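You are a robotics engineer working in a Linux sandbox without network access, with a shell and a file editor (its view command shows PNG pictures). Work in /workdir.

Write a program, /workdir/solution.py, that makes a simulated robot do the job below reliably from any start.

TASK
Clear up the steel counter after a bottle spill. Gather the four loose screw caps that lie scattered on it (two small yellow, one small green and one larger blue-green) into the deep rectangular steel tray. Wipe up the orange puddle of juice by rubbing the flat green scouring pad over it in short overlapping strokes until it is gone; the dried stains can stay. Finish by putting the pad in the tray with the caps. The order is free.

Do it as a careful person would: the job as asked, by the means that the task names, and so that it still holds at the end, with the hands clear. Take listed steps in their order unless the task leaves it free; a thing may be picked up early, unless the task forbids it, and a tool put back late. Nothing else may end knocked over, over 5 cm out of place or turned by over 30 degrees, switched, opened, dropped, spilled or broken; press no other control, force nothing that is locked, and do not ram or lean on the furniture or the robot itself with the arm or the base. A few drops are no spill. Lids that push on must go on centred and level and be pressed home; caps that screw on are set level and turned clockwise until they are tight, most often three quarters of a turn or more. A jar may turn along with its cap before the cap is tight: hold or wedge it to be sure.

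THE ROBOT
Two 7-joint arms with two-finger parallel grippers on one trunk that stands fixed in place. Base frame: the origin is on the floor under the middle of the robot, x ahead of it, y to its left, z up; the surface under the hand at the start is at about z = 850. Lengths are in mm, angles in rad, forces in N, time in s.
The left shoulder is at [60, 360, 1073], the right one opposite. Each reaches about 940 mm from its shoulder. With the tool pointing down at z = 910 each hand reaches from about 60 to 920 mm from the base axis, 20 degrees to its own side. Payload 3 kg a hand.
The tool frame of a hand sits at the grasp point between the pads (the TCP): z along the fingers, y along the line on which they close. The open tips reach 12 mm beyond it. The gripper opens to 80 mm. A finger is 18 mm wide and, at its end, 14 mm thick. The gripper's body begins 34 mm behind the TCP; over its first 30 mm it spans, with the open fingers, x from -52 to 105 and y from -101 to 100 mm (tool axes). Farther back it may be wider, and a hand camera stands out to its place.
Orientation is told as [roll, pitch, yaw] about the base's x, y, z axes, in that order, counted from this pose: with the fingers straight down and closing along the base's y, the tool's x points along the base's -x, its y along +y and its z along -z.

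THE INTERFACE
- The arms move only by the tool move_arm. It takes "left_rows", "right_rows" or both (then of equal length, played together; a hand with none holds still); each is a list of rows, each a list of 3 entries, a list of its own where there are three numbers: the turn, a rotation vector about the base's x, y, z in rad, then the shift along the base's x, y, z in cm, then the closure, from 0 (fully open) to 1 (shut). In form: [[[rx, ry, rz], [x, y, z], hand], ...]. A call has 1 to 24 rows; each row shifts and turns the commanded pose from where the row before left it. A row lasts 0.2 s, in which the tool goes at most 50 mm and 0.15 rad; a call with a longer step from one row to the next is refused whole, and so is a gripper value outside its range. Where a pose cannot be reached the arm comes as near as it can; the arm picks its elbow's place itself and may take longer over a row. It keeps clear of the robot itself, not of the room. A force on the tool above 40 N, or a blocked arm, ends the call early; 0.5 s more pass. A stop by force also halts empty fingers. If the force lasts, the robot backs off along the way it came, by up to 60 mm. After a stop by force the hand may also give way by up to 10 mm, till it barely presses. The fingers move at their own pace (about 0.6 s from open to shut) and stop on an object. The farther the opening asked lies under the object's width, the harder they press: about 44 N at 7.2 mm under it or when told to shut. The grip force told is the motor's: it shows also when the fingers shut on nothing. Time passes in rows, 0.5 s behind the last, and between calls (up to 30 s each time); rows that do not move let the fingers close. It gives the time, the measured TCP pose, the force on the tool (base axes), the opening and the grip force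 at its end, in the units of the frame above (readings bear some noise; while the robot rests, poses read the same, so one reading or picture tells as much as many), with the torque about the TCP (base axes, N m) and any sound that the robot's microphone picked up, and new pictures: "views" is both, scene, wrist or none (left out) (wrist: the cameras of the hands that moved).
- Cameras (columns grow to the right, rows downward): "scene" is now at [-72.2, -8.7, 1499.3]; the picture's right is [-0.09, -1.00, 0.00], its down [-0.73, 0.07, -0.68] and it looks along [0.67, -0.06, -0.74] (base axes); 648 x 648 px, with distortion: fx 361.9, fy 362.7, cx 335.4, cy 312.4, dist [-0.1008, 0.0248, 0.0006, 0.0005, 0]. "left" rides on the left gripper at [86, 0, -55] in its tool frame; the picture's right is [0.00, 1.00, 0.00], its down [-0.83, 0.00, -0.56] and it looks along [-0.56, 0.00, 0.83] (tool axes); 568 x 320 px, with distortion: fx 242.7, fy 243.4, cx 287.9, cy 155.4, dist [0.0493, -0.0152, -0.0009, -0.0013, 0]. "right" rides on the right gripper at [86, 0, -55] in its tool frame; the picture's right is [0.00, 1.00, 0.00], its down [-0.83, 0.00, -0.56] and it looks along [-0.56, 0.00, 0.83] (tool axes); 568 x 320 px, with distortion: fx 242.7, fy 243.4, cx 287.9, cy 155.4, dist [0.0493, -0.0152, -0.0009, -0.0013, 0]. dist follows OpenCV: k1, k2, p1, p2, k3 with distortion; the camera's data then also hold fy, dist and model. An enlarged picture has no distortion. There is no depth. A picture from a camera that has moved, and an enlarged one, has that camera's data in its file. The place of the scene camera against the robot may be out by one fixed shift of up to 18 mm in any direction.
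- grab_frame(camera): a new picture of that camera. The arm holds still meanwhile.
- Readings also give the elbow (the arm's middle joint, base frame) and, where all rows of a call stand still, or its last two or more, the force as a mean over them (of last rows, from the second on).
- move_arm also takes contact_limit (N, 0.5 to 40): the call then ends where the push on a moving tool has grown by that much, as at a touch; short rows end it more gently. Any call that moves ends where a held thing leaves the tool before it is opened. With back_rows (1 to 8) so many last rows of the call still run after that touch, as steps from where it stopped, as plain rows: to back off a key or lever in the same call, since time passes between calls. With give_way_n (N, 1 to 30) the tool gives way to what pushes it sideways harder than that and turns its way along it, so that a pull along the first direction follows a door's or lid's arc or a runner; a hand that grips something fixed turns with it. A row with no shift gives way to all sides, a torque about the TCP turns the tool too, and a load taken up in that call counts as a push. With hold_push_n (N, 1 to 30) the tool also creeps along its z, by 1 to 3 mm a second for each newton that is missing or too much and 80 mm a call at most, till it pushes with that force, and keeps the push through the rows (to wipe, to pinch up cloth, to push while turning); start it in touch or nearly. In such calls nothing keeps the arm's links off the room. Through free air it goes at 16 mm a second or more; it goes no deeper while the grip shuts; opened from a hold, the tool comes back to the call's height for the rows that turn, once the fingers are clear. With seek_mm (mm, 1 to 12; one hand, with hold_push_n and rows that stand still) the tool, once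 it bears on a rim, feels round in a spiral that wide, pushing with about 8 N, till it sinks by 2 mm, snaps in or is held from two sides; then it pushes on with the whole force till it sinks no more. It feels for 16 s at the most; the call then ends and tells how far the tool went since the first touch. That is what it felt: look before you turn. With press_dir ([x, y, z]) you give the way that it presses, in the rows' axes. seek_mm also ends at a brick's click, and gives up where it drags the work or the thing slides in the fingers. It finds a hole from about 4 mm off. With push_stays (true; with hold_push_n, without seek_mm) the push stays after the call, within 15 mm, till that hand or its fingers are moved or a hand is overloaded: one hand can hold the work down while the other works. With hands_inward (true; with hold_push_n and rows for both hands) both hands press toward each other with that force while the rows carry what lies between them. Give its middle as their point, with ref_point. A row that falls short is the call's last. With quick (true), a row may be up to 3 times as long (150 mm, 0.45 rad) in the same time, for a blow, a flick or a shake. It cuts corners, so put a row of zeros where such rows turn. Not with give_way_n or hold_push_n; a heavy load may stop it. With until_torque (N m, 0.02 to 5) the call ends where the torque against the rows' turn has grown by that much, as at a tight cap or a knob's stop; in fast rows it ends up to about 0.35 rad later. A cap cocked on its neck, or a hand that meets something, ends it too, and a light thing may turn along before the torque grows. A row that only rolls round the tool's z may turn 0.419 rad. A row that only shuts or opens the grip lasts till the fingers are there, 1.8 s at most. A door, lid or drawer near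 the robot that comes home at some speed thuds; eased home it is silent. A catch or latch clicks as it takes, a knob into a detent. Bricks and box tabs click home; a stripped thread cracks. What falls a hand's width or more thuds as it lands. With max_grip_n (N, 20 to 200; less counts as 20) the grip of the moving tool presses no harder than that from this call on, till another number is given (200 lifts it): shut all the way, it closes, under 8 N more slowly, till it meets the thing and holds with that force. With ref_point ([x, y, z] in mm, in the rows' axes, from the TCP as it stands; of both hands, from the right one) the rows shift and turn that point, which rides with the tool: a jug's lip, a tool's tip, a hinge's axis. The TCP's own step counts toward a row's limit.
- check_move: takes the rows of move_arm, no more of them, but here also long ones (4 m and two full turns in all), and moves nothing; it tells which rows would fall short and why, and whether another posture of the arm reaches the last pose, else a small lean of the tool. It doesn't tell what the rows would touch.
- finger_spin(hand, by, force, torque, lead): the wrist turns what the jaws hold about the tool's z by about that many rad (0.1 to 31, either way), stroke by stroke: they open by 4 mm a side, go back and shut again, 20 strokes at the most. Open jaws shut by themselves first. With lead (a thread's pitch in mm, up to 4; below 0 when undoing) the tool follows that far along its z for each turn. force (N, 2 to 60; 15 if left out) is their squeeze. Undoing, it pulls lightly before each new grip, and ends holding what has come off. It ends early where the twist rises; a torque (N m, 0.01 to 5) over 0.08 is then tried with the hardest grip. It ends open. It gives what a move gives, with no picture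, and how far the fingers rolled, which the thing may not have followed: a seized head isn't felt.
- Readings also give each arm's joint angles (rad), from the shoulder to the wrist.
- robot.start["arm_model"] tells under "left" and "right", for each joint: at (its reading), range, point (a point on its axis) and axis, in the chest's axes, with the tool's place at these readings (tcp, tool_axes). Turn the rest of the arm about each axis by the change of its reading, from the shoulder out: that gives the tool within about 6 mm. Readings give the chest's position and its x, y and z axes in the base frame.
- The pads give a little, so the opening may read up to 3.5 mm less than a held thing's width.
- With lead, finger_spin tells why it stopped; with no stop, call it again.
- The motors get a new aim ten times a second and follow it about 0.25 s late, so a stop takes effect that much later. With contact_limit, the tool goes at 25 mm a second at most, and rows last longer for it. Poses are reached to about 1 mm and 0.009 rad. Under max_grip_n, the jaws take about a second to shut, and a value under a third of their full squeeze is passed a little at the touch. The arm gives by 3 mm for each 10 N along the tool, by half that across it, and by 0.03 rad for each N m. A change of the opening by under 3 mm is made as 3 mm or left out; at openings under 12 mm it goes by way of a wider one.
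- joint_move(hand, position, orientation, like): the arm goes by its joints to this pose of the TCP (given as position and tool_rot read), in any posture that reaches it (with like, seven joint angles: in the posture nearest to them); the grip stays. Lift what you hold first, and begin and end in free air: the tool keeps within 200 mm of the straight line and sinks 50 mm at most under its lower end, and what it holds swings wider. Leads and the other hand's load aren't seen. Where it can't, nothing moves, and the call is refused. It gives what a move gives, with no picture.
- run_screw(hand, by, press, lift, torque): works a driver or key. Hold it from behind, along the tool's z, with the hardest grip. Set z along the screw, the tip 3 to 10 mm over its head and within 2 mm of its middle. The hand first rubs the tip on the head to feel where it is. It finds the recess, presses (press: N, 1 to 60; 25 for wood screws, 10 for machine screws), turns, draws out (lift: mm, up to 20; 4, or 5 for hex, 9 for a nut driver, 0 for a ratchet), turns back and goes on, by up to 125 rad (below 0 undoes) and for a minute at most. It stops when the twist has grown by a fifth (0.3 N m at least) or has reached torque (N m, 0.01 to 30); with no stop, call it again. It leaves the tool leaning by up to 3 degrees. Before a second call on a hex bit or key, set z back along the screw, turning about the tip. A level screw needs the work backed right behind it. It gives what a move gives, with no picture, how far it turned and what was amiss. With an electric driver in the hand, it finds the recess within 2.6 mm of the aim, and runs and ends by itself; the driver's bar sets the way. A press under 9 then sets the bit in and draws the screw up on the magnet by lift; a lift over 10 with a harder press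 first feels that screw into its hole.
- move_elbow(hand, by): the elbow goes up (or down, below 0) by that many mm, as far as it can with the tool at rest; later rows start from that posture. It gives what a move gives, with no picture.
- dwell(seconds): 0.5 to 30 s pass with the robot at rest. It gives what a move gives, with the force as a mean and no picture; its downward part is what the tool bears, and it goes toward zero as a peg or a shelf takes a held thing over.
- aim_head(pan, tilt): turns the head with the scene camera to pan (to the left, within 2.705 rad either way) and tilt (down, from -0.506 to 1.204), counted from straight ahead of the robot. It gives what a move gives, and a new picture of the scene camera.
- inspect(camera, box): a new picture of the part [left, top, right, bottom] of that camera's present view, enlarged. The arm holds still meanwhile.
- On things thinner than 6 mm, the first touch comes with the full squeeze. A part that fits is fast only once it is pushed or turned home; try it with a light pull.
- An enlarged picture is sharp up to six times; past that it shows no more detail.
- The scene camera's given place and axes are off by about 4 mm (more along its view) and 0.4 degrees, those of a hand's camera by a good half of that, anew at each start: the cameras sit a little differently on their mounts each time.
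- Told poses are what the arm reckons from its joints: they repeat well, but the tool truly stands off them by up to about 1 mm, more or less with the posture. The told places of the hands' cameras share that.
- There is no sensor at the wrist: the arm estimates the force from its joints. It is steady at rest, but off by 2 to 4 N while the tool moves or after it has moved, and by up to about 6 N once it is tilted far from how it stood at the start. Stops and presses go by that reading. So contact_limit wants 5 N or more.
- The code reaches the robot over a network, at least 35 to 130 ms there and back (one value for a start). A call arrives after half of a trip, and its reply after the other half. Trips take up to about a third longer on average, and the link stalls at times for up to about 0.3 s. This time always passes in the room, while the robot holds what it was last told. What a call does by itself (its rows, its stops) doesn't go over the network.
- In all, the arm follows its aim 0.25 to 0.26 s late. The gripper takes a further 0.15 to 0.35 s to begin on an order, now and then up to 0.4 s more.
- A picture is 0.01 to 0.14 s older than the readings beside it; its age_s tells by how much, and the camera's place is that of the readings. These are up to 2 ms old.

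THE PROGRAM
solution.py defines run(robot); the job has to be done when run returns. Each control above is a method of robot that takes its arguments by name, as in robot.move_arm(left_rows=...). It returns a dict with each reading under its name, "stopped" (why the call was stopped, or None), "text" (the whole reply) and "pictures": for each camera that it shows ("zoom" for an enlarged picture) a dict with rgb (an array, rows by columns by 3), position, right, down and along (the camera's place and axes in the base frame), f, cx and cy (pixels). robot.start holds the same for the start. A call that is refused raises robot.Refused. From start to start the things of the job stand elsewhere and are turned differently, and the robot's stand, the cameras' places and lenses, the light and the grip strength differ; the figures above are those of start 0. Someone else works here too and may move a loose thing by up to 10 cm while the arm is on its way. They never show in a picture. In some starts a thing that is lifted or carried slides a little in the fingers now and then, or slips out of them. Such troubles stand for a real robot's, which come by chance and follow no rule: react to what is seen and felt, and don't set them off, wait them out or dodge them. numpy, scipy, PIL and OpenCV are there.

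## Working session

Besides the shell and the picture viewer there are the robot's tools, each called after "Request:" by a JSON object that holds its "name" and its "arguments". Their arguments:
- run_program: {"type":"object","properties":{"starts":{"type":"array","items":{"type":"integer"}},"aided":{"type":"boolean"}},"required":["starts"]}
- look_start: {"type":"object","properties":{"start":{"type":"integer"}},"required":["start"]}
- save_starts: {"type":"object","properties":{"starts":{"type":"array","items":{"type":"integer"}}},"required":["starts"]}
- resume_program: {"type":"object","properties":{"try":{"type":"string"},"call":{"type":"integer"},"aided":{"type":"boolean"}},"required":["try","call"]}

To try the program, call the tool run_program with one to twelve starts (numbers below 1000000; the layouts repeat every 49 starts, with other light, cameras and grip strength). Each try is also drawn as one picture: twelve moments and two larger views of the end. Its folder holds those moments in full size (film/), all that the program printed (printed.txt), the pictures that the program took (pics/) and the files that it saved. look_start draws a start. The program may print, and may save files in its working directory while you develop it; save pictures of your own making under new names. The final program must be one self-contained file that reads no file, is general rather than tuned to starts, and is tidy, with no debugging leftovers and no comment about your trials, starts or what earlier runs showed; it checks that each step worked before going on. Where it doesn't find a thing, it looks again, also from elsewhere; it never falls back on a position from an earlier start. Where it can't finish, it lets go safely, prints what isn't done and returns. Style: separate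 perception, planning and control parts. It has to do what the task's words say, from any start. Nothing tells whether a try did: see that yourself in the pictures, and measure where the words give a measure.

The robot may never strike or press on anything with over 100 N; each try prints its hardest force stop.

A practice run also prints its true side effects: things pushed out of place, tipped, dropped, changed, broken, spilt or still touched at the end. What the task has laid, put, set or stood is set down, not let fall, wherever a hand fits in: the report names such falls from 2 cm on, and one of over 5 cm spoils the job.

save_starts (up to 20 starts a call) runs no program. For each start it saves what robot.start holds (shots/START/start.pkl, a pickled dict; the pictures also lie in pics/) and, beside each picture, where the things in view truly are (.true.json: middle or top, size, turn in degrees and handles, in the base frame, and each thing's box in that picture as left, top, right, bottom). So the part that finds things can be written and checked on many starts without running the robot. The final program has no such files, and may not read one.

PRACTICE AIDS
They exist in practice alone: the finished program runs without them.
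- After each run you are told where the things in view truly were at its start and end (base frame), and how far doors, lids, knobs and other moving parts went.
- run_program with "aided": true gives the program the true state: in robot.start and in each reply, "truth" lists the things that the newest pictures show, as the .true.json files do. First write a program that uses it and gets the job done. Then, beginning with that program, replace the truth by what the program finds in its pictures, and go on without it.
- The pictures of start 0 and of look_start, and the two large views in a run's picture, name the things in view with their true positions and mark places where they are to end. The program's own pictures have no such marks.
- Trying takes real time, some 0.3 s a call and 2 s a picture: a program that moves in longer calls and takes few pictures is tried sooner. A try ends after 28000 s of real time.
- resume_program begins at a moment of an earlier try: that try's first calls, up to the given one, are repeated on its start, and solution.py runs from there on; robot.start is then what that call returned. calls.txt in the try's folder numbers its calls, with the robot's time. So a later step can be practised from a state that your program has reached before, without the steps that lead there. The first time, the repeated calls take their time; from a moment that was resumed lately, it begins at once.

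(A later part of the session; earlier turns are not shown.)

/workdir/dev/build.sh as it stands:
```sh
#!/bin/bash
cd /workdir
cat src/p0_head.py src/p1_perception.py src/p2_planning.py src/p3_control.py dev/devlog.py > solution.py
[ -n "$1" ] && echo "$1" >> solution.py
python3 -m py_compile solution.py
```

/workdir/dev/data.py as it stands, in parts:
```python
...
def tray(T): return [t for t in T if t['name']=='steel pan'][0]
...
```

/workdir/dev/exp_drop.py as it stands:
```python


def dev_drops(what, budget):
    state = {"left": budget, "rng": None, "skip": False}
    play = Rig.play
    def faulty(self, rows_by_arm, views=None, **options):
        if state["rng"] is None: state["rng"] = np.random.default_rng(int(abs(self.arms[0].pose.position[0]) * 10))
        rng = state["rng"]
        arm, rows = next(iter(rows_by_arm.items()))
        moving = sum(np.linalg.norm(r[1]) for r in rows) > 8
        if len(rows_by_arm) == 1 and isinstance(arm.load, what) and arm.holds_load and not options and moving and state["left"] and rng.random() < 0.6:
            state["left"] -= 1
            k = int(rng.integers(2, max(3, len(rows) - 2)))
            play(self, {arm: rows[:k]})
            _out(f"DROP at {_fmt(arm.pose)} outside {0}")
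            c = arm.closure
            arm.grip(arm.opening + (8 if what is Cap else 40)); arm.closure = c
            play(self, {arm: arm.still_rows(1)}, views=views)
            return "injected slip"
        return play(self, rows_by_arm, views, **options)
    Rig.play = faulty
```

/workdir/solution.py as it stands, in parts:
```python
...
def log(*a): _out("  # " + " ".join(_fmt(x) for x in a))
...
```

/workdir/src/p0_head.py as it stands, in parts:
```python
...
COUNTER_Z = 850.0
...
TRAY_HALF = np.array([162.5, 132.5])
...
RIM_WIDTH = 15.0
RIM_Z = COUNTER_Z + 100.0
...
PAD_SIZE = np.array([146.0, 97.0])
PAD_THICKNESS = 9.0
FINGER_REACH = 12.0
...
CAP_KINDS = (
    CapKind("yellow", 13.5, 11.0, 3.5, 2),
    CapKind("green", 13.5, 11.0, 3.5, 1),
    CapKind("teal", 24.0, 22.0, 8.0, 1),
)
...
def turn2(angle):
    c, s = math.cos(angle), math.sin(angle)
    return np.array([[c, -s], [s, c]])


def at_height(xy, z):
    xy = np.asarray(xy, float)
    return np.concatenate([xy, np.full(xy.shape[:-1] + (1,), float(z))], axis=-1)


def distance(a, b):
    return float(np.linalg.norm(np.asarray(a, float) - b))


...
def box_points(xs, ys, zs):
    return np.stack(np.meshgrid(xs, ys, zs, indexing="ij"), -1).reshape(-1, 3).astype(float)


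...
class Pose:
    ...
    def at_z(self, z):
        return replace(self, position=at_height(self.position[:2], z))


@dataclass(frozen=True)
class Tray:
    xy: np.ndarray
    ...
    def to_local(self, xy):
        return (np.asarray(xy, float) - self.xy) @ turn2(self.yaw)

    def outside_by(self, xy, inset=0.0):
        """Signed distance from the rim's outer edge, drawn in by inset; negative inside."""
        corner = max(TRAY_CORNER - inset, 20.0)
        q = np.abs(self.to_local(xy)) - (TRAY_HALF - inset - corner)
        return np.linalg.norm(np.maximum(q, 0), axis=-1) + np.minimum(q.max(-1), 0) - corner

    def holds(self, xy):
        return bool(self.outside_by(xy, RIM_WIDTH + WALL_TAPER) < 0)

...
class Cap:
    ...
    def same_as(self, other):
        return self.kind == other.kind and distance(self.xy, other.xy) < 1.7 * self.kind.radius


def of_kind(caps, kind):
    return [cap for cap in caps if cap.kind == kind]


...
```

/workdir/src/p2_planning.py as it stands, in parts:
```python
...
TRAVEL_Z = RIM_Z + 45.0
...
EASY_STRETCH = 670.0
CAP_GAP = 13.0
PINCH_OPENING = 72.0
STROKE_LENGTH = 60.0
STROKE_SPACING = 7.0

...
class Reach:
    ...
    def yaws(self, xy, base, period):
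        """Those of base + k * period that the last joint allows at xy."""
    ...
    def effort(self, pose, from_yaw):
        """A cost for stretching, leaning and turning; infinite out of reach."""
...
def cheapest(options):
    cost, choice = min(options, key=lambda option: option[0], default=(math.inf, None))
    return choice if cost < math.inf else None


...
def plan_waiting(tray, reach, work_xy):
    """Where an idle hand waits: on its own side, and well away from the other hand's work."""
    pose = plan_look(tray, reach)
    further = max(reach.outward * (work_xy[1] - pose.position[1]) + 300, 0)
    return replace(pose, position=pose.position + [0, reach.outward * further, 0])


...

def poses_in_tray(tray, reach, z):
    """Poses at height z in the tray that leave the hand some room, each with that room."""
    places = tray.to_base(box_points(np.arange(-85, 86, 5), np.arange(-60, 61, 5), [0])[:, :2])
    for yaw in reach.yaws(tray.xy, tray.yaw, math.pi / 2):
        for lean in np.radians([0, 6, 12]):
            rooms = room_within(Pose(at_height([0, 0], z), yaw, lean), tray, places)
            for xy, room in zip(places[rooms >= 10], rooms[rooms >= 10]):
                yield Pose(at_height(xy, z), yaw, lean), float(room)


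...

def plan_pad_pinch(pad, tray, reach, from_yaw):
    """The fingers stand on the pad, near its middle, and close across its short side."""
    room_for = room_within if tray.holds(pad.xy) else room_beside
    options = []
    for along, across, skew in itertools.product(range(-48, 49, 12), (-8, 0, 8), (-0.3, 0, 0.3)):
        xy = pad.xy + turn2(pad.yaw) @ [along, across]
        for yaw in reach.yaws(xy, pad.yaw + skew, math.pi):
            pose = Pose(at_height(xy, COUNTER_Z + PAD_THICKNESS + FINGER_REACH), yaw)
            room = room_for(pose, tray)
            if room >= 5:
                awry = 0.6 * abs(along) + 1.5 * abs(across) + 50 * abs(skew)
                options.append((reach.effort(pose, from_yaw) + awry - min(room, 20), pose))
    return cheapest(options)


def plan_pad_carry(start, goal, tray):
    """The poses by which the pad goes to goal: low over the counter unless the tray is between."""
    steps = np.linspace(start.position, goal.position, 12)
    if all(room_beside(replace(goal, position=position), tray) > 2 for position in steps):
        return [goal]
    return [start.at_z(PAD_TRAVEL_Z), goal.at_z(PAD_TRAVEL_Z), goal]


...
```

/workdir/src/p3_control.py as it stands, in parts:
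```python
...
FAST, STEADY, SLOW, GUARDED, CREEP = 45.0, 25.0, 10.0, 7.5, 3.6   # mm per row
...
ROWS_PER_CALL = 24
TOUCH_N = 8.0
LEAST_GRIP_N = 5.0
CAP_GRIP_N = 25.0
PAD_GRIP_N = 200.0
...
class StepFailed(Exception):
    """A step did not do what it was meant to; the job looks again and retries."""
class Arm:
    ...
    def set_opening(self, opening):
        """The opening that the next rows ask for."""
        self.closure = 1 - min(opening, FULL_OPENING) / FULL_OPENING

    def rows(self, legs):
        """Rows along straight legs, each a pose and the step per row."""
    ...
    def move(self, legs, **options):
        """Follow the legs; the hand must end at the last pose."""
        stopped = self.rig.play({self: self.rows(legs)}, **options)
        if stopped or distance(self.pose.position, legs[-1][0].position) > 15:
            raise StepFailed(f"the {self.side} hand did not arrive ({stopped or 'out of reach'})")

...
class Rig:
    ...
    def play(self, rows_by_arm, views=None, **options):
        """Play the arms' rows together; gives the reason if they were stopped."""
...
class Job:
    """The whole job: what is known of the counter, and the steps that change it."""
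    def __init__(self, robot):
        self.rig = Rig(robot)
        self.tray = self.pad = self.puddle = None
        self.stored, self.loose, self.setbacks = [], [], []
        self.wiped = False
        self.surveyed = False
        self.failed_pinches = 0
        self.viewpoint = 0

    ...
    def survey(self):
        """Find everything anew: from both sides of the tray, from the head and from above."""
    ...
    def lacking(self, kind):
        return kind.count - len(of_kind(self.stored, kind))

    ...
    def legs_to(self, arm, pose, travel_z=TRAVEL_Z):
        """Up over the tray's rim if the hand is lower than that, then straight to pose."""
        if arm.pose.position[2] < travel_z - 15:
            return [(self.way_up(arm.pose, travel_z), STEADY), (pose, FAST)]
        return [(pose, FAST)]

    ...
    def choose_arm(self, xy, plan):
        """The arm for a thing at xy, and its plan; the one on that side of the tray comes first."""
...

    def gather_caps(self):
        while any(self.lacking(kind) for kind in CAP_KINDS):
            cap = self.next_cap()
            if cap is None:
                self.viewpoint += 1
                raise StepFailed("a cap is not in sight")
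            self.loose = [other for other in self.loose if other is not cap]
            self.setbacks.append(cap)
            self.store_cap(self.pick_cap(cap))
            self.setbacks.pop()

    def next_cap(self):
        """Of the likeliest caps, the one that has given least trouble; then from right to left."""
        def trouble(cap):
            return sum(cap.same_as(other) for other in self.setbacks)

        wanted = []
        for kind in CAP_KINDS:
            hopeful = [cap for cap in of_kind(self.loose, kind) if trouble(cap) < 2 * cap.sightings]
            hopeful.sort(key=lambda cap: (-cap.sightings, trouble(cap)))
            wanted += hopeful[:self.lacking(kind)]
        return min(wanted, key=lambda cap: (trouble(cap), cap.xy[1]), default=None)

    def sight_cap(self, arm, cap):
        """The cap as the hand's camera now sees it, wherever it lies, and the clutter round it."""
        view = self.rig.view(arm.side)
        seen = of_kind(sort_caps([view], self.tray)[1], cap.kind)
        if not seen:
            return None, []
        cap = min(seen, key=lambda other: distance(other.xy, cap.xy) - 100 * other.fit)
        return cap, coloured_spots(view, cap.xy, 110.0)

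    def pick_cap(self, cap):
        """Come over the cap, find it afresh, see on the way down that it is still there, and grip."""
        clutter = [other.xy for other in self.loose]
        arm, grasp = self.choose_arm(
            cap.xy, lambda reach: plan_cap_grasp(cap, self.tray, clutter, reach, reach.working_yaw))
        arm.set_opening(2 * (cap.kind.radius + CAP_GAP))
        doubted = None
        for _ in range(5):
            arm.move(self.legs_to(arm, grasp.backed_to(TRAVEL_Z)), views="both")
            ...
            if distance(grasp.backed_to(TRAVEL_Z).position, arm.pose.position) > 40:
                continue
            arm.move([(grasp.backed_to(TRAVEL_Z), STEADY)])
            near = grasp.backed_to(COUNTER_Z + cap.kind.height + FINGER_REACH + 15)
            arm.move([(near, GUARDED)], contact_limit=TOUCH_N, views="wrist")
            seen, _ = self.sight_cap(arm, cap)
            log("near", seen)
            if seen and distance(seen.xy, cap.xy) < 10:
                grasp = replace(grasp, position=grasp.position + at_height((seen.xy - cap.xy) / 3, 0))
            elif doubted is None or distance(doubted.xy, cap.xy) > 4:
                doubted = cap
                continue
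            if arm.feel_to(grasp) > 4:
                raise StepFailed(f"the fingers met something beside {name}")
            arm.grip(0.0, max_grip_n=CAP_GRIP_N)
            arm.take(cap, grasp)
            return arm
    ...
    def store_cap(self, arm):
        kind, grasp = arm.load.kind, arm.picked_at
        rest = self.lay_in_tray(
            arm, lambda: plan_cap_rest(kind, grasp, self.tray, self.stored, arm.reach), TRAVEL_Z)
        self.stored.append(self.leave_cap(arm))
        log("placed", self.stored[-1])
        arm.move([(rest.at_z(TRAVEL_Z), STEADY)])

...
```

```bash
cd /workdir; grep -h "juice left" runs/0{09,10}_start*/log.txt | sort | uniq -c; python3 - <<'E'
def edit(p, pairs):
    s=open(p).read()
    for a,b in pairs:
        assert s.count(a)==1,(p,a[:60],s.count(a))
        s=s.replace(a,b)
    open(p,'w').write(s)
def between(p,a,b):
    s=open(p).read(); return s[s.index(a):s.index(b)]
P='src/p2_planning.py'
edit(P,[
('CAP_GAP = 13.0\n','CAP_GAP = 13.0\nCAP_ROOM = 28.0           # from a cap\'s middle to the rim, for the hand to fit\nMAX_TRAY_SHIFT = 38.0\n'),
('''def poses_in_tray(''','''def plan_tray_shift(tray, first_xy, xy):
    """The shift that draws the tray off a cap at xy, and keeps it near its first place."""
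    local = tray.to_local(xy)
    side = np.argmax(np.abs(local) - TRAY_HALF)
    away = -np.sign(local[side]) * turn2(tray.yaw)[:, side]
    for length in np.arange(CAP_ROOM + 8 - tray.outside_by(xy), 8, -2.0):
        if distance(tray.xy + length * away, first_xy) < MAX_TRAY_SHIFT:
            return length * away
    return None


def plan_tray_push(tray, shift, reach):
    """Where the fingers touch the inside of the wall that leads when the tray is shifted."""
    heading = math.atan2(shift[1], shift[0])
    away = turn2(heading)[:, 0]
    to_wall = np.abs(away @ turn2(tray.yaw)) @ TRAY_HALF - RIM_WIDTH
    touch = at_height(tray.xy + (to_wall - 11) * away, RIM_Z - FINGER_REACH)
    poses = [Pose(touch, yaw) for yaw in reach.yaws(touch[:2], heading, math.pi)]
    return cheapest((reach.effort(pose.shifted(shift), reach.working_yaw), pose) for pose in poses)


def poses_in_tray('''),
(between(P,'def plan_pad_pinch','def plan_pad_carry'),'''def plan_pad_pinch(pad, tray, reach, from_yaw):
    """The fingers stand on the pad near its middle, and close across its short side if they can."""
    room_for = room_within if tray.holds(pad.xy) else room_beside
    options = []
    for (length, width), turn in ((PAD_SIZE, 0.0), (PAD_SIZE[::-1], math.pi / 2)):
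        for along, across, skew in box_points(np.linspace(-1, 1, 9) * (length / 2 - 24),
                                              np.linspace(-1, 1, 3) * (width / 2 - 40), [-0.3, 0, 0.3]):
            xy = pad.xy + turn2(pad.yaw + turn) @ [along, across]
            awry = 0.6 * abs(along) + 1.5 * abs(across) + 50 * abs(skew) + 40 * turn
            for yaw in reach.yaws(xy, pad.yaw + turn + skew, math.pi):
                pose = Pose(at_height(xy, COUNTER_Z + PAD_THICKNESS + FINGER_REACH), yaw)
                room = room_for(pose, tray)
                if room >= 5:
                    options.append((reach.effort(pose, from_yaw) + awry - min(room, 20), pose))
    return cheapest(options)


'''),
('''    return replace(pose, position=pose.position + [0, reach.outward * further, 0])''','''    return pose.shifted([0, reach.outward * further])'''),
])
edit('src/p0_head.py',[
('''        return replace(self, position=at_height(self.position[:2], z))
''','''        return replace(self, position=at_height(self.position[:2], z))

    def shifted(self, xy):
        return replace(self, position=self.position + at_height(xy, 0.0))
''')])
P='src/p3_control.py'
edit(P,[
('TOUCH_N = 8.0\n','TOUCH_N = 8.0\nTRAY_PUSH_N = 18.0\n'),
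('''grasp = replace(grasp, position=grasp.position + at_height((seen.xy - cap.xy) / 3, 0))''','''grasp = grasp.shifted((seen.xy - cap.xy) / 3)'''),
('''        self.tray = self.pad = self.puddle = None
''','''        self.tray = self.pad = self.puddle = None
        self.tray_home = None
'''),
(between(P,'    def gather_caps(self):','    def sight_cap('),'''    def gather_caps(self):
        while any(self.lacking(kind) for kind in CAP_KINDS):
            cap = self.next_cap()
            if cap is None:
                self.viewpoint += 1
                raise StepFailed("a cap is not in sight")
            if self.trouble(cap) and self.tray.outside_by(cap.xy) < CAP_ROOM:
                self.make_room(cap)
            self.loose = [other for other in self.loose if not cap.same_as(other)]
            self.setbacks.append(cap)
            arm = self.pick_cap(cap)
            self.setbacks.pop()
            self.store_cap(arm)

    def trouble(self, cap):
        """How often picking a cap at this place has failed."""
        return sum(cap.same_as(other) for other in self.setbacks)

    def next_cap(self):
        """Of the likeliest caps, the one that has given least trouble; then from right to left."""
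        wanted = []
        for kind in CAP_KINDS:
            hopeful = [cap for cap in of_kind(self.loose, kind) if self.trouble(cap) <= 2 * cap.sightings]
            hopeful.sort(key=lambda cap: (self.trouble(cap) - 2 * cap.sightings, -cap.fit))
            wanted += hopeful[:self.lacking(kind)]
        return min(wanted, key=lambda cap: (self.trouble(cap), cap.xy[1]), default=None)

    def make_room(self, cap):
        """Ease the tray a little away from a cap that lies too close to it for the hand."""
        if self.tray_home is None:
            self.tray_home = self.tray.xy
        shift = plan_tray_shift(self.tray, self.tray_home, cap.xy)
        if shift is None:
            return
        arm, touch = self.choose_arm(
            self.tray.xy + shift, lambda reach: plan_tray_push(self.tray, shift, reach))
        clear = touch.shifted(-25 * shift / np.linalg.norm(shift))
        log("shift tray", shift, touch)
        arm.set_opening(PINCH_OPENING)
        arm.move(self.legs_to(arm, clear.at_z(TRAVEL_Z)))
        arm.move([(clear, GUARDED)], contact_limit=TOUCH_N)
        self.rig.play({arm: arm.rows([(touch.shifted(shift), CREEP)])}, contact_limit=TRAY_PUSH_N)
        arm.move([(touch, SLOW), (touch.at_z(TRAVEL_Z), STEADY)])
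        self.survey()

'''),
])
E
cat >> dev/exp_drop.py <<'E'


def dev_wall():
    gather = Job.gather_caps
    def go(self):
        if not getattr(self, "done_it", 0):
            self.done_it = 1
            cap = min([c for c in self.loose if c.sightings > 1], key=lambda c: self.tray.outside_by(c.xy))
            local = self.tray.to_local(cap.xy); side = np.argmax(np.abs(local) - TRAY_HALF)
            towards = np.sign(local[side]) * turn2(self.tray.yaw)[:, side]
            shift = towards * (self.tray.outside_by(cap.xy) + 6)
            global plan_tray_shift
            keep = plan_tray_shift; plan_tray_shift = lambda *a: shift
            self.make_room(cap); plan_tray_shift = keep; self.tray_home = None
        gather(self)
    Job.gather_caps = go
E
dev/build.sh; cat dev/exp_drop.py >> solution.py; echo "dev_wall(); dev_caps_only()" >> solution.py; python3 -m py_compile solution.py
```

```text
     42   # juice left 0 True
```

Request:
{"name": "run_program", "arguments": {"starts": [1006,104583,343068,58717]}}

```text
start 1006: the program ran to its end; ended at 178 s after 64 calls; force stops 0; side effects: none; picture: runs/014_start1006/film.png
truly, at the start (base frame, mm): lid middle [368.0, 80.0, 855.0], turned -90.0 degrees; steel pan middle [519.0, -101.0, 900.0], turned -175.0 degrees; lid middle [398.0, -400.0, 855.0], turned -90.0 degrees; lid middle [498.0, -410.0, 861.0], turned -90.0 degrees; lid middle [468.0, 90.0, 855.0], turned -90.0 degrees; scouring pad middle [650.0, 170.0, 855.0]; teaspoon middle [778.0, 300.0, 857.0], turned -80.0 degrees; clear tub lid middle [928.0, 290.0, 956.0], turned -87.0 degrees; kitchen scale tare button middle [822.0, 15.0, 869.0], slid to -0.0 (shut 0.0, open 2.0); clear tub middle [928.0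, 290.0, 900.0], turned -87.0 degrees; kitchen scale middle [908.0, 70.0, 859.0], turned -90.0 degrees; dinner plate middle [950.0, 140.0, 1462.0], turned -113.0 degrees; dinner plate middle [950.0, 140.0, 1469.0], turned -69.0 degrees; dinner plate middle [950.0, 140.0, 1475.0], turned -88.0 degrees; dinner plate middle [950.0, 140.0, 1481.0], turned -115.0 degrees
truly, at the end (base frame, mm): lid middle [496.0, -115.0, 859.0], turned -100.0 degrees; steel pan middle [516.0, -71.0, 900.0], turned -176.0 degrees; lid middle [492.0, -26.0, 859.0], turned -91.0 degrees; lid middle [545.0, -58.0, 865.0], turned -91.0 degrees; lid middle [549.0, -112.0, 859.0], turned -88.0 degrees; scouring pad middle [650.0, 170.0, 855.0]; kitchen scale tare button middle [822.0, 15.0, 869.0], slid to -0.0 (shut 0.0, open 2.0); hand scoop middle [828.0, -170.0, 871.0], turned -85.0 degrees
truly, parts that move: kitchen scale tare button slides from 0 (shut) to 2 (open) mm: -0 at the start, -0 to -0 on the way, -0 at the end; fridge power switch turns from -9 (shut) to 9 (open) degrees: 9 at the start, 9 to 9 on the way, 9 at the end; fridge thermostat dial turns from -60 (shut) to 60 (open) degrees: 0 at the start, 0 to 0 on the way, 0 at the end; first fridge door turns from 0 (shut) to 105 (open) degrees: 0 at the start, 0 to 0 on the way, 0 at the end
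Looking again: neither hand can take the thing where it lies.
Looking again: neither hand can take the thing where it lies.
[]

start 104583: the program ran to its end; ended at 181 s after 65 calls; force stops 0; side effects: fruit pan was pushed out of place; picture: runs/014_start104583/film.png
truly, at the start (base frame, mm): lid middle [436.0, 80.0, 855.0], turned -90.0 degrees; steel pan middle [611.0, -155.0, 900.0], turned 58.0 degrees; lid middle [466.0, -400.0, 855.0], turned -90.0 degrees; lid middle [566.0, -410.0, 861.0], turned -90.0 degrees; lid middle [536.0, 90.0, 855.0], turned -90.0 degrees; scouring pad middle [700.0, 170.0, 855.0]
truly, at the end (base frame, mm): lid middle [566.0, -130.0, 859.0], turned -89.0 degrees; steel pan middle [534.0, -143.0, 900.0], turned 58.0 degrees; lid middle [559.0, -187.0, 859.0], turned 150.0 degrees; lid middle [487.0, -141.0, 865.0], turned -30.0 degrees; lid middle [499.0, -199.0, 859.0], turned -109.0 degrees; scouring pad middle [700.0, 170.0, 855.0]; hand scoop middle [896.0, -170.0, 871.0], turned -85.0 degrees
truly, parts that move: kitchen scale tare button slides from 0 (shut) to 2 (open) mm: -0 at the start, -0 to -0 on the way, -0 at the end; fridge power switch turns from -9 (shut) to 9 (open) degrees: 9 at the start, 9 to 9 on the way, 9 at the end; fridge thermostat dial turns from -60 (shut) to 60 (open) degrees: 0 at the start, 0 to 0 on the way, 0 at the end; first fridge door turns from 0 (shut) to 105 (open) degrees: 0 at the start, 0 to 0 on the way, 0 at the end
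Looking again: the teal cap is not where it was set down.
Looking again: neither hand can take the thing where it lies.
[]

start 343068: the program ran to its end; ended at 225 s after 79 calls; force stops 0; side effects: none; picture: runs/014_start343068/film.png
truly, at the start (base frame, mm): lid middle [436.0, 80.0, 855.0], turned -90.0 degrees; steel pan middle [548.0, -215.0, 900.0], turned -5.0 degrees; lid middle [466.0, -400.0, 855.0], turned -90.0 degrees; lid middle [566.0, -410.0, 861.0], turned -90.0 degrees; lid middle [536.0, 90.0, 855.0], turned -90.0 degrees; scouring pad middle [650.0, 170.0, 855.0]; mug middle [890.0, -330.0, 1497.0], turned -140.0 degrees; mug middle [890.0, -460.0, 1497.0], turned -157.0 degrees
truly, at the end (base frame, mm): lid middle [472.0, -239.0, 859.0], turned -173.0 degrees; steel pan middle [545.0, -245.0, 900.0], turned -4.0 degrees; lid middle [524.0, -197.0, 859.0], turned -92.0 degrees; lid middle [567.0, -243.0, 865.0], turned -101.0 degrees; lid middle [521.0, -280.0, 859.0], turned -90.0 degrees; scouring pad middle [650.0, 170.0, 855.0]; nail brush middle [676.0, -550.0, 867.0], turned -102.0 degrees; hand scoop middle [896.0, -170.0, 871.0], turned -85.0 degrees
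truly, parts that move: fridge power switch turns from -9 (shut) to 9 (open) degrees: 9 at the start, 9 to 9 on the way, 9 at the end; fridge thermostat dial turns from -60 (shut) to 60 (open) degrees: 0 at the start, 0 to 0 on the way, 0 at the end; first fridge door turns from 0 (shut) to 105 (open) degrees: 0 at the start, 0 to 0 on the way, 0 at the end; kitchen scale tare button slides from 0 (shut) to 2 (open) mm: -0 at the start, -0 to -0 on the way, -0 at the end
Looking again: neither hand can take the thing where it lies.
Looking again: neither hand can take the thing where it lies.
Looking again: the left hand did not arrive (stopped in row 9 (left hand): the held thing left the tool; the commanded pose is now the measured one).
Looking again: no grasp reaches the teal cap.
[]

start 58717: the program ran to its end; ended at 205 s after 70 calls; force stops 0; side effects: none; picture: runs/014_start58717/film.png
truly, at the start (base frame, mm): lid middle [394.0, 30.0, 855.0], turned -90.0 degrees; steel pan middle [475.0, -228.0, 900.0], turned 77.0 degrees; lid middle [424.0, -450.0, 855.0], turned -90.0 degrees; lid middle [524.0, -460.0, 861.0], turned -90.0 degrees; lid middle [494.0, 40.0, 855.0], turned -90.0 degrees; scouring pad middle [650.0, 120.0, 855.0]; teaspoon middle [804.0, 250.0, 857.0], turned -80.0 degrees; nail brush middle [634.0, -600.0, 867.0], turned -102.0 degrees; dinner plate middle [950.0, 90.0, 1462.0], turned -113.0 degrees; kitchen scale tare button middle [848.0, -35.0, 869.0], slid to -0.0 (shut 0.0, open 2.0); dinner plate middle [950.0, 90.0, 1469.0], turned -69.0 degrees; dinner plate middle [950.0, 90.0, 1475.0], turned -88.0 degrees; dinner plate middle [950.0, 90.0, 1481.0], turned -115.0 degrees
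truly, at the end (base frame, mm): lid middle [435.0, -223.0, 859.0], turned 170.0 degrees; steel pan middle [469.0, -256.0, 900.0], turned 75.0 degrees; lid middle [501.0, -293.0, 859.0], turned 179.0 degrees; lid middle [526.0, -468.0, 861.0], turned -87.0 degrees; lid middle [524.0, -247.0, 859.0], turned -11.0 degrees; scouring pad middle [650.0, 120.0, 855.0]; nail brush middle [634.0, -600.0, 867.0], turned -102.0 degrees
truly, parts that move: kitchen scale tare button slides from 0 (shut) to 2 (open) mm: -0 at the start, -0 to -0 on the way, -0 at the end; fridge power switch turns from -9 (shut) to 9 (open) degrees: 9 at the start, 9 to 9 on the way, 9 at the end; fridge thermostat dial turns from -60 (shut) to 60 (open) degrees: 0 at the start, 0 to 0 on the way, 0 at the end; first fridge door turns from 0 (shut) to 105 (open) degrees: 0 at the start, 0 to 0 on the way, 0 at the end
Looking again: neither hand can take the thing where it lies.
Looking again: neither hand can take the thing where it lies.
Looking again: a cap is not in sight.
Looking again: neither hand can take the thing where it lies.
Looking again: neither hand can take the thing where it lies.
Looking again: a cap is not in sight.
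Looking again: a cap is not in sight.
Looking again: a cap is not in sight.
['a teal cap is not in the tray']
```

```bash
cd /workdir; grep -E "shift tray|survey|!!" runs/014_start58717/log.txt | sed 's/Pad.*//' | cut -c1-250 | head -18; grep -B5 "not where it was set" runs/014_start104583/log.txt | cut -c1-150; grep -A4 "shift tray" runs/014_start1006/log.txt | cut -c1-110 | tail -5; ls runs/014_start104583/pics | grep png | sed -n 18,30p | tr '\n' ' '
```

```text
  # survey Tray[ 475.3 -230.2]75.9 stored [] loose [green[395.6  25.4]0.73x2 yellow[495.8  36.5]0.72x3 yellow[ 425.2 -448.7]0.75x2 teal[ 523.9 -461.8]0.59x2 green[285.9  31.3]0.69x1] 
  # shift tray [-13.7 -54.8] Pose[ 442.1 -362.6  938. ]y76l0
  # survey Tray[ 461.4 -287.4]75.3 stored [] loose [green[395.6  26. ]0.74x3 yellow[496.3  36.6]0.72x4 yellow[ 425.4 -449.7]0.73x1 teal[ 526.  -470.9]0.59x1 green[285.4  32.4]0.69x1 green[636.   36.9]0.48x1] 
!! Looking again: neither hand can take the thing where it lies.
  # survey Tray[ 461.7 -286.9]75.3 stored [] loose [green[395.6  27. ]0.72x3 yellow[496.2  37.2]0.72x3 yellow[ 424.7 -450. ]0.70x1 green[285.6  32.7]0.69x1 green[636.8  39.3]0.54x1] 
!! Looking again: neither hand can take the thing where it lies.
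  # survey Tray[ 461.8 -287. ]75.3 stored [] loose [green[395.9  26.8]0.72x3 yellow[496.3  37.2]0.72x3 yellow[ 424.9 -449.9]0.70x1 green[285.8  32.8]0.69x1 green[636.   38.7]0.49x1] 
  # shift tray [ 8.  30.6] Pose[ 496.5 -155.   938. ]y-105l0
  # survey Tray[ 469.4 -258.5]74.8 stored [yellow[ 526.8 -245. ]0.79x1 green[ 434.9 -221.2]0.80x1] loose [yellow[ 425.4 -449.1]0.74x1 green[285.9  31.2]0.70x1 green[644.   65.5]0.60x1] 
!! Looking again: a cap is not in sight.
  # survey Tray[ 469. -258.]75.1 stored [yellow[ 503.4 -291.4]0.80x1 yellow[ 526.5 -244.3]0.79x1 green[ 434.4 -220.4]0.78x1] loose [teal[ 526.8 -468.1]0.80x1 green[285.6  32.2]0.69x1 green[637.   62.5]0.59x1] 
!! Looking again: neither hand can take the thing where it lies.
  # survey Tray[ 468.7 -257.5]74.9 stored [yellow[ 503.2 -291.2]0.80x1 yellow[ 526.2 -244.2]0.79x1 green[ 434.1 -219.9]0.80x1] loose [teal[ 526.4 -467.9]0.79x1 green[284.6  32.4]0.67x1 green[643.6  63.7]0.61x1] 
!! Looking again: neither hand can take the thing where it lies.
  # survey Tray[ 469.5 -257.7]74.7 stored [yellow[ 503.7 -291.3]0.80x1 yellow[ 526.2 -244.6]0.80x1 green[ 434.6 -220.2]0.79x1] loose [teal[ 526.5 -467.7]0.79x1 green[286.1  32.3]0.69x1 green[644.   65.6]0.60x1] 
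!! Looking again: a cap is not in sight.
  # survey Tray[ 469.4 -256.3]74.9 stored [yellow[ 503.7 -290.7]0.80x1 yellow[ 526.5 -243.5]0.80x1 green[ 434.7 -219. ]0.80x1] loose [green[327.5  64.3]0.58x1 teal[ 525.8 -469.7]0.77x1 green[286.4  34. ]0.69x1 green[639.3  63.2]0.60x1] 
!! Looking again: a cap is not in sight.
[54] t=48.5 r Pose[ 498.7 -112.   995.3]y148l-0 F=[ 0.1 -0.7 -0.4] w=46.5 g=21.5  
  # tray fit Tray[ 552.  -114.7]57.8 1.52 0.66
[64] t=54.8 r Pose[ 501.1 -112.6  873.5]y148l-0 F=[-0.5 -1.6  1.1] w=46.5 g=21.3 cont8.0 stopped in row 20 (right hand): the force on the tool changed
[66] t=56.1 r Pose[ 501.  -112.7  873.4]y148l-0 F=[-0.3 -1.6  1.2] w=60.5 g=0.1  
[67] t=57.1 r Pose[ 500.7 -111.9  904.1]y148l0 F=[-0.6 -0.7 -1.1] w=60.5 g=0.1  
!! Looking again: the teal cap is not where it was set down.
  # shift tray [  2.5 -37.3] Pose[ 523.4 -138.9  938. ]y94l0
[117] t=99.3 r Pose[ 521.  -114.8  995.3]y94l0 F=[-0.3  0.9  0.5] w=73.0 g=0.1  
[119] t=102.2 r Pose[ 522.2 -113.5  936.9]y94l-0 F=[0.6 0.5 0.6] w=73.0 g=0.1 cont8.0 
[130] t=106.4 r Pose[ 525.7 -175.5  938.5]y94l0 F=[-1.3  3.3 -0.1] w=73.0 g=0.0 cont18.0 
[132] t=108.3 r Pose[ 523.1 -139.7  995.3]y94l0 F=[ 1.1 -0.6 -0.1] w=73.0 g=0.0  
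027_left.png 027_right.png 027_scene.png 028_right.png 029_right.png 029_scene.png 031_right.png 035_right.png 035_scene.png 039_right.png 043_left.png 043_scene.png 045_left.png 
```

```bash
cd /workdir; ls; ls dev src runs | head -150; wc -l src/*; cat dev/build.sh; cat dev/devlog.py; cat dev/exp_drop.py
```

```text
__pycache__
dev
pics
runs
shots
solution.py
src
start0
dev:
a.png
b.png
build.sh
data.py
devlog.py
e1.py
e2.py
exp_drop.py
exp_stick.py
lib.py
m0.png
m1.png
m2.png
mont.py
stick.py
summ.py
t1.py
t10.py
t11.py
t12.py
t13.py
t2.py
t3.py
t4.py
t5.py
t6.py
t7.py
t8.py
t9.py

runs:
003_start0
004_start0
005_start0
005_start11
005_start25
006_start0
006_start11
006_start5
007_start1
007_start11
007_start2
007_start25
007_start27
007_start29
007_start3
007_start4
007_start6
007_start7
008_start1
008_start11
008_start12
008_start2
008_start25
008_start27
008_start29
008_start3
008_start4
008_start7
009_start1042
009_start2021
009_start3061
009_start492
009_start4979
009_start545
009_start597
009_start9825
010_start104583
010_start12309
010_start220028
010_start30394
010_start343068
010_start451310
010_start58717
010_start600026
010_start7015
010_start731004
010_start77779
010_start888884
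011_start1042
011_start451310
011_start492
011_start77779
012_start1042
012_start1091
012_start30394
012_start451310
012_start451359
012_start492
012_start541
012_start77779
013_start1006
013_start1028
013_start1030
013_start1033
013_start104583
013_start343068
013_start451310
013_start77779
014_start1006
014_start104583
014_start343068
014_start58717

src:
p0_head.py
p1_perception.py
p2_planning.py
p3_control.py
  166 src/p0_head.py
  349 src/p1_perception.py
  254 src/p2_planning.py
  676 src/p3_control.py
 1445 total
#!/bin/bash
cd /workdir
cat src/p0_head.py src/p1_perception.py src/p2_planning.py src/p3_control.py dev/devlog.py > solution.py
[ -n "$1" ] && echo "$1" >> solution.py
python3 -m py_compile solution.py


# ---- development logging
import time as _time
_T0 = _time.time()
np.set_printoptions(precision=1, suppress=True)
def _fmt(x):
    if isinstance(x, Cap): return f"{x.kind.colour}{x.xy}{x.fit:.2f}x{x.sightings}"
    if isinstance(x, Tray): return f"Tray{x.xy}{math.degrees(x.yaw):.1f}"
    if isinstance(x, Pad): return f"Pad{x.xy}{math.degrees(x.yaw):.1f}/{x.fit:.2f}"
    if isinstance(x, Pose): return f"Pose{x.position}y{math.degrees(x.yaw):.0f}l{math.degrees(x.lean):.0f}"
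    if isinstance(x, list): return "[" + " ".join(_fmt(y) for y in x) + "]"
    if isinstance(x, float): return f"{x:.2f}"
    return str(x)
_LOG = None
def _out(text):
    global _LOG
    if _LOG is None: _LOG = open("log.txt", "w")
    print(text, file=_LOG, flush=True)
def log(*a): _out("  # " + " ".join(_fmt(x) for x in a))
def log_move(rig, arm, reply, options):
    o = ",".join(f"{k[:4]}{v}" for k, v in options.items())
    _out(f"[{_time.time()-_T0:.0f}] t={reply['clock']:.1f} {arm.side[0]} {_fmt(arm.pose)} F={arm.reading('contact_force')} w={arm.opening} g={arm.reading('grip_force')} {o} {(reply['stopped'] or '')[:130]}")
    if reply.get("truth") and reply.get("pictures"):
        _out("      T " + " ".join(f"{t['name'][:5]}{[round(v) for v in t['centre']]}" + (f"tilt{t['tilt']}" if t.get('tilt') else "") + (f"y{t['yaw']:.0f}" if t['name']=='steel pan' else "") for t in reply["truth"]
              if t["name"] in ("steel pan", "scouring pad") or (t["name"] == "lid" and t["size"][0] < 60)))
_print = print
def print(*a, **k):
    _print(*a, **k)
    if "file" not in k: _out("!! " + " ".join(map(str, a)))
def dev_survey_only():
    def go(self):
        self.survey()
    Job.run = go
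def dev_caps_only():
    def go(self):
        self.persist(self.gather_caps); self.persist(self.survey); print(self.undone()[:-2])
    Job.run = go
def dev_pad_only():
    def go(self):
        self.persist(self.use_pad); self.persist(self.final_check); print(self.undone())
    Job.run = go


def dev_drops(what, budget):
    state = {"left": budget, "rng": None, "skip": False}
    play = Rig.play
    def faulty(self, rows_by_arm, views=None, **options):
        if state["rng"] is None: state["rng"] = np.random.default_rng(int(abs(self.arms[0].pose.position[0]) * 10))
        rng = state["rng"]
        arm, rows = next(iter(rows_by_arm.items()))
        moving = sum(np.linalg.norm(r[1]) for r in rows) > 8
        if len(rows_by_arm) == 1 and isinstance(arm.load, what) and arm.holds_load and not options and moving and state["left"] and rng.random() < 0.6:
            state["left"] -= 1
            k = int(rng.integers(2, max(3, len(rows) - 2)))
            play(self, {arm: rows[:k]})
            _out(f"DROP at {_fmt(arm.pose)} outside {0}")
            c = arm.closure
            arm.grip(arm.opening + (8 if what is Cap else 40)); arm.closure = c
            play(self, {arm: arm.still_rows(1)}, views=views)
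            return "injected slip"
        return play(self, rows_by_arm, views, **options)
    Rig.play = faulty


def dev_wall():
    gather = Job.gather_caps
    def go(self):
        if not getattr(self, "done_it", 0):
            self.done_it = 1
            cap = min([c for c in self.loose if c.sightings > 1], key=lambda c: self.tray.outside_by(c.xy))
            local = self.tray.to_local(cap.xy); side = np.argmax(np.abs(local) - TRAY_HALF)
            towards = np.sign(local[side]) * turn2(self.tray.yaw)[:, side]
            shift = towards * (self.tray.outside_by(cap.xy) + 6)
            global plan_tray_shift
            keep = plan_tray_shift; plan_tray_shift = lambda *a: shift
            self.make_room(cap); plan_tray_shift = keep; self.tray_home = None
        gather(self)
    Job.gather_caps = go
```

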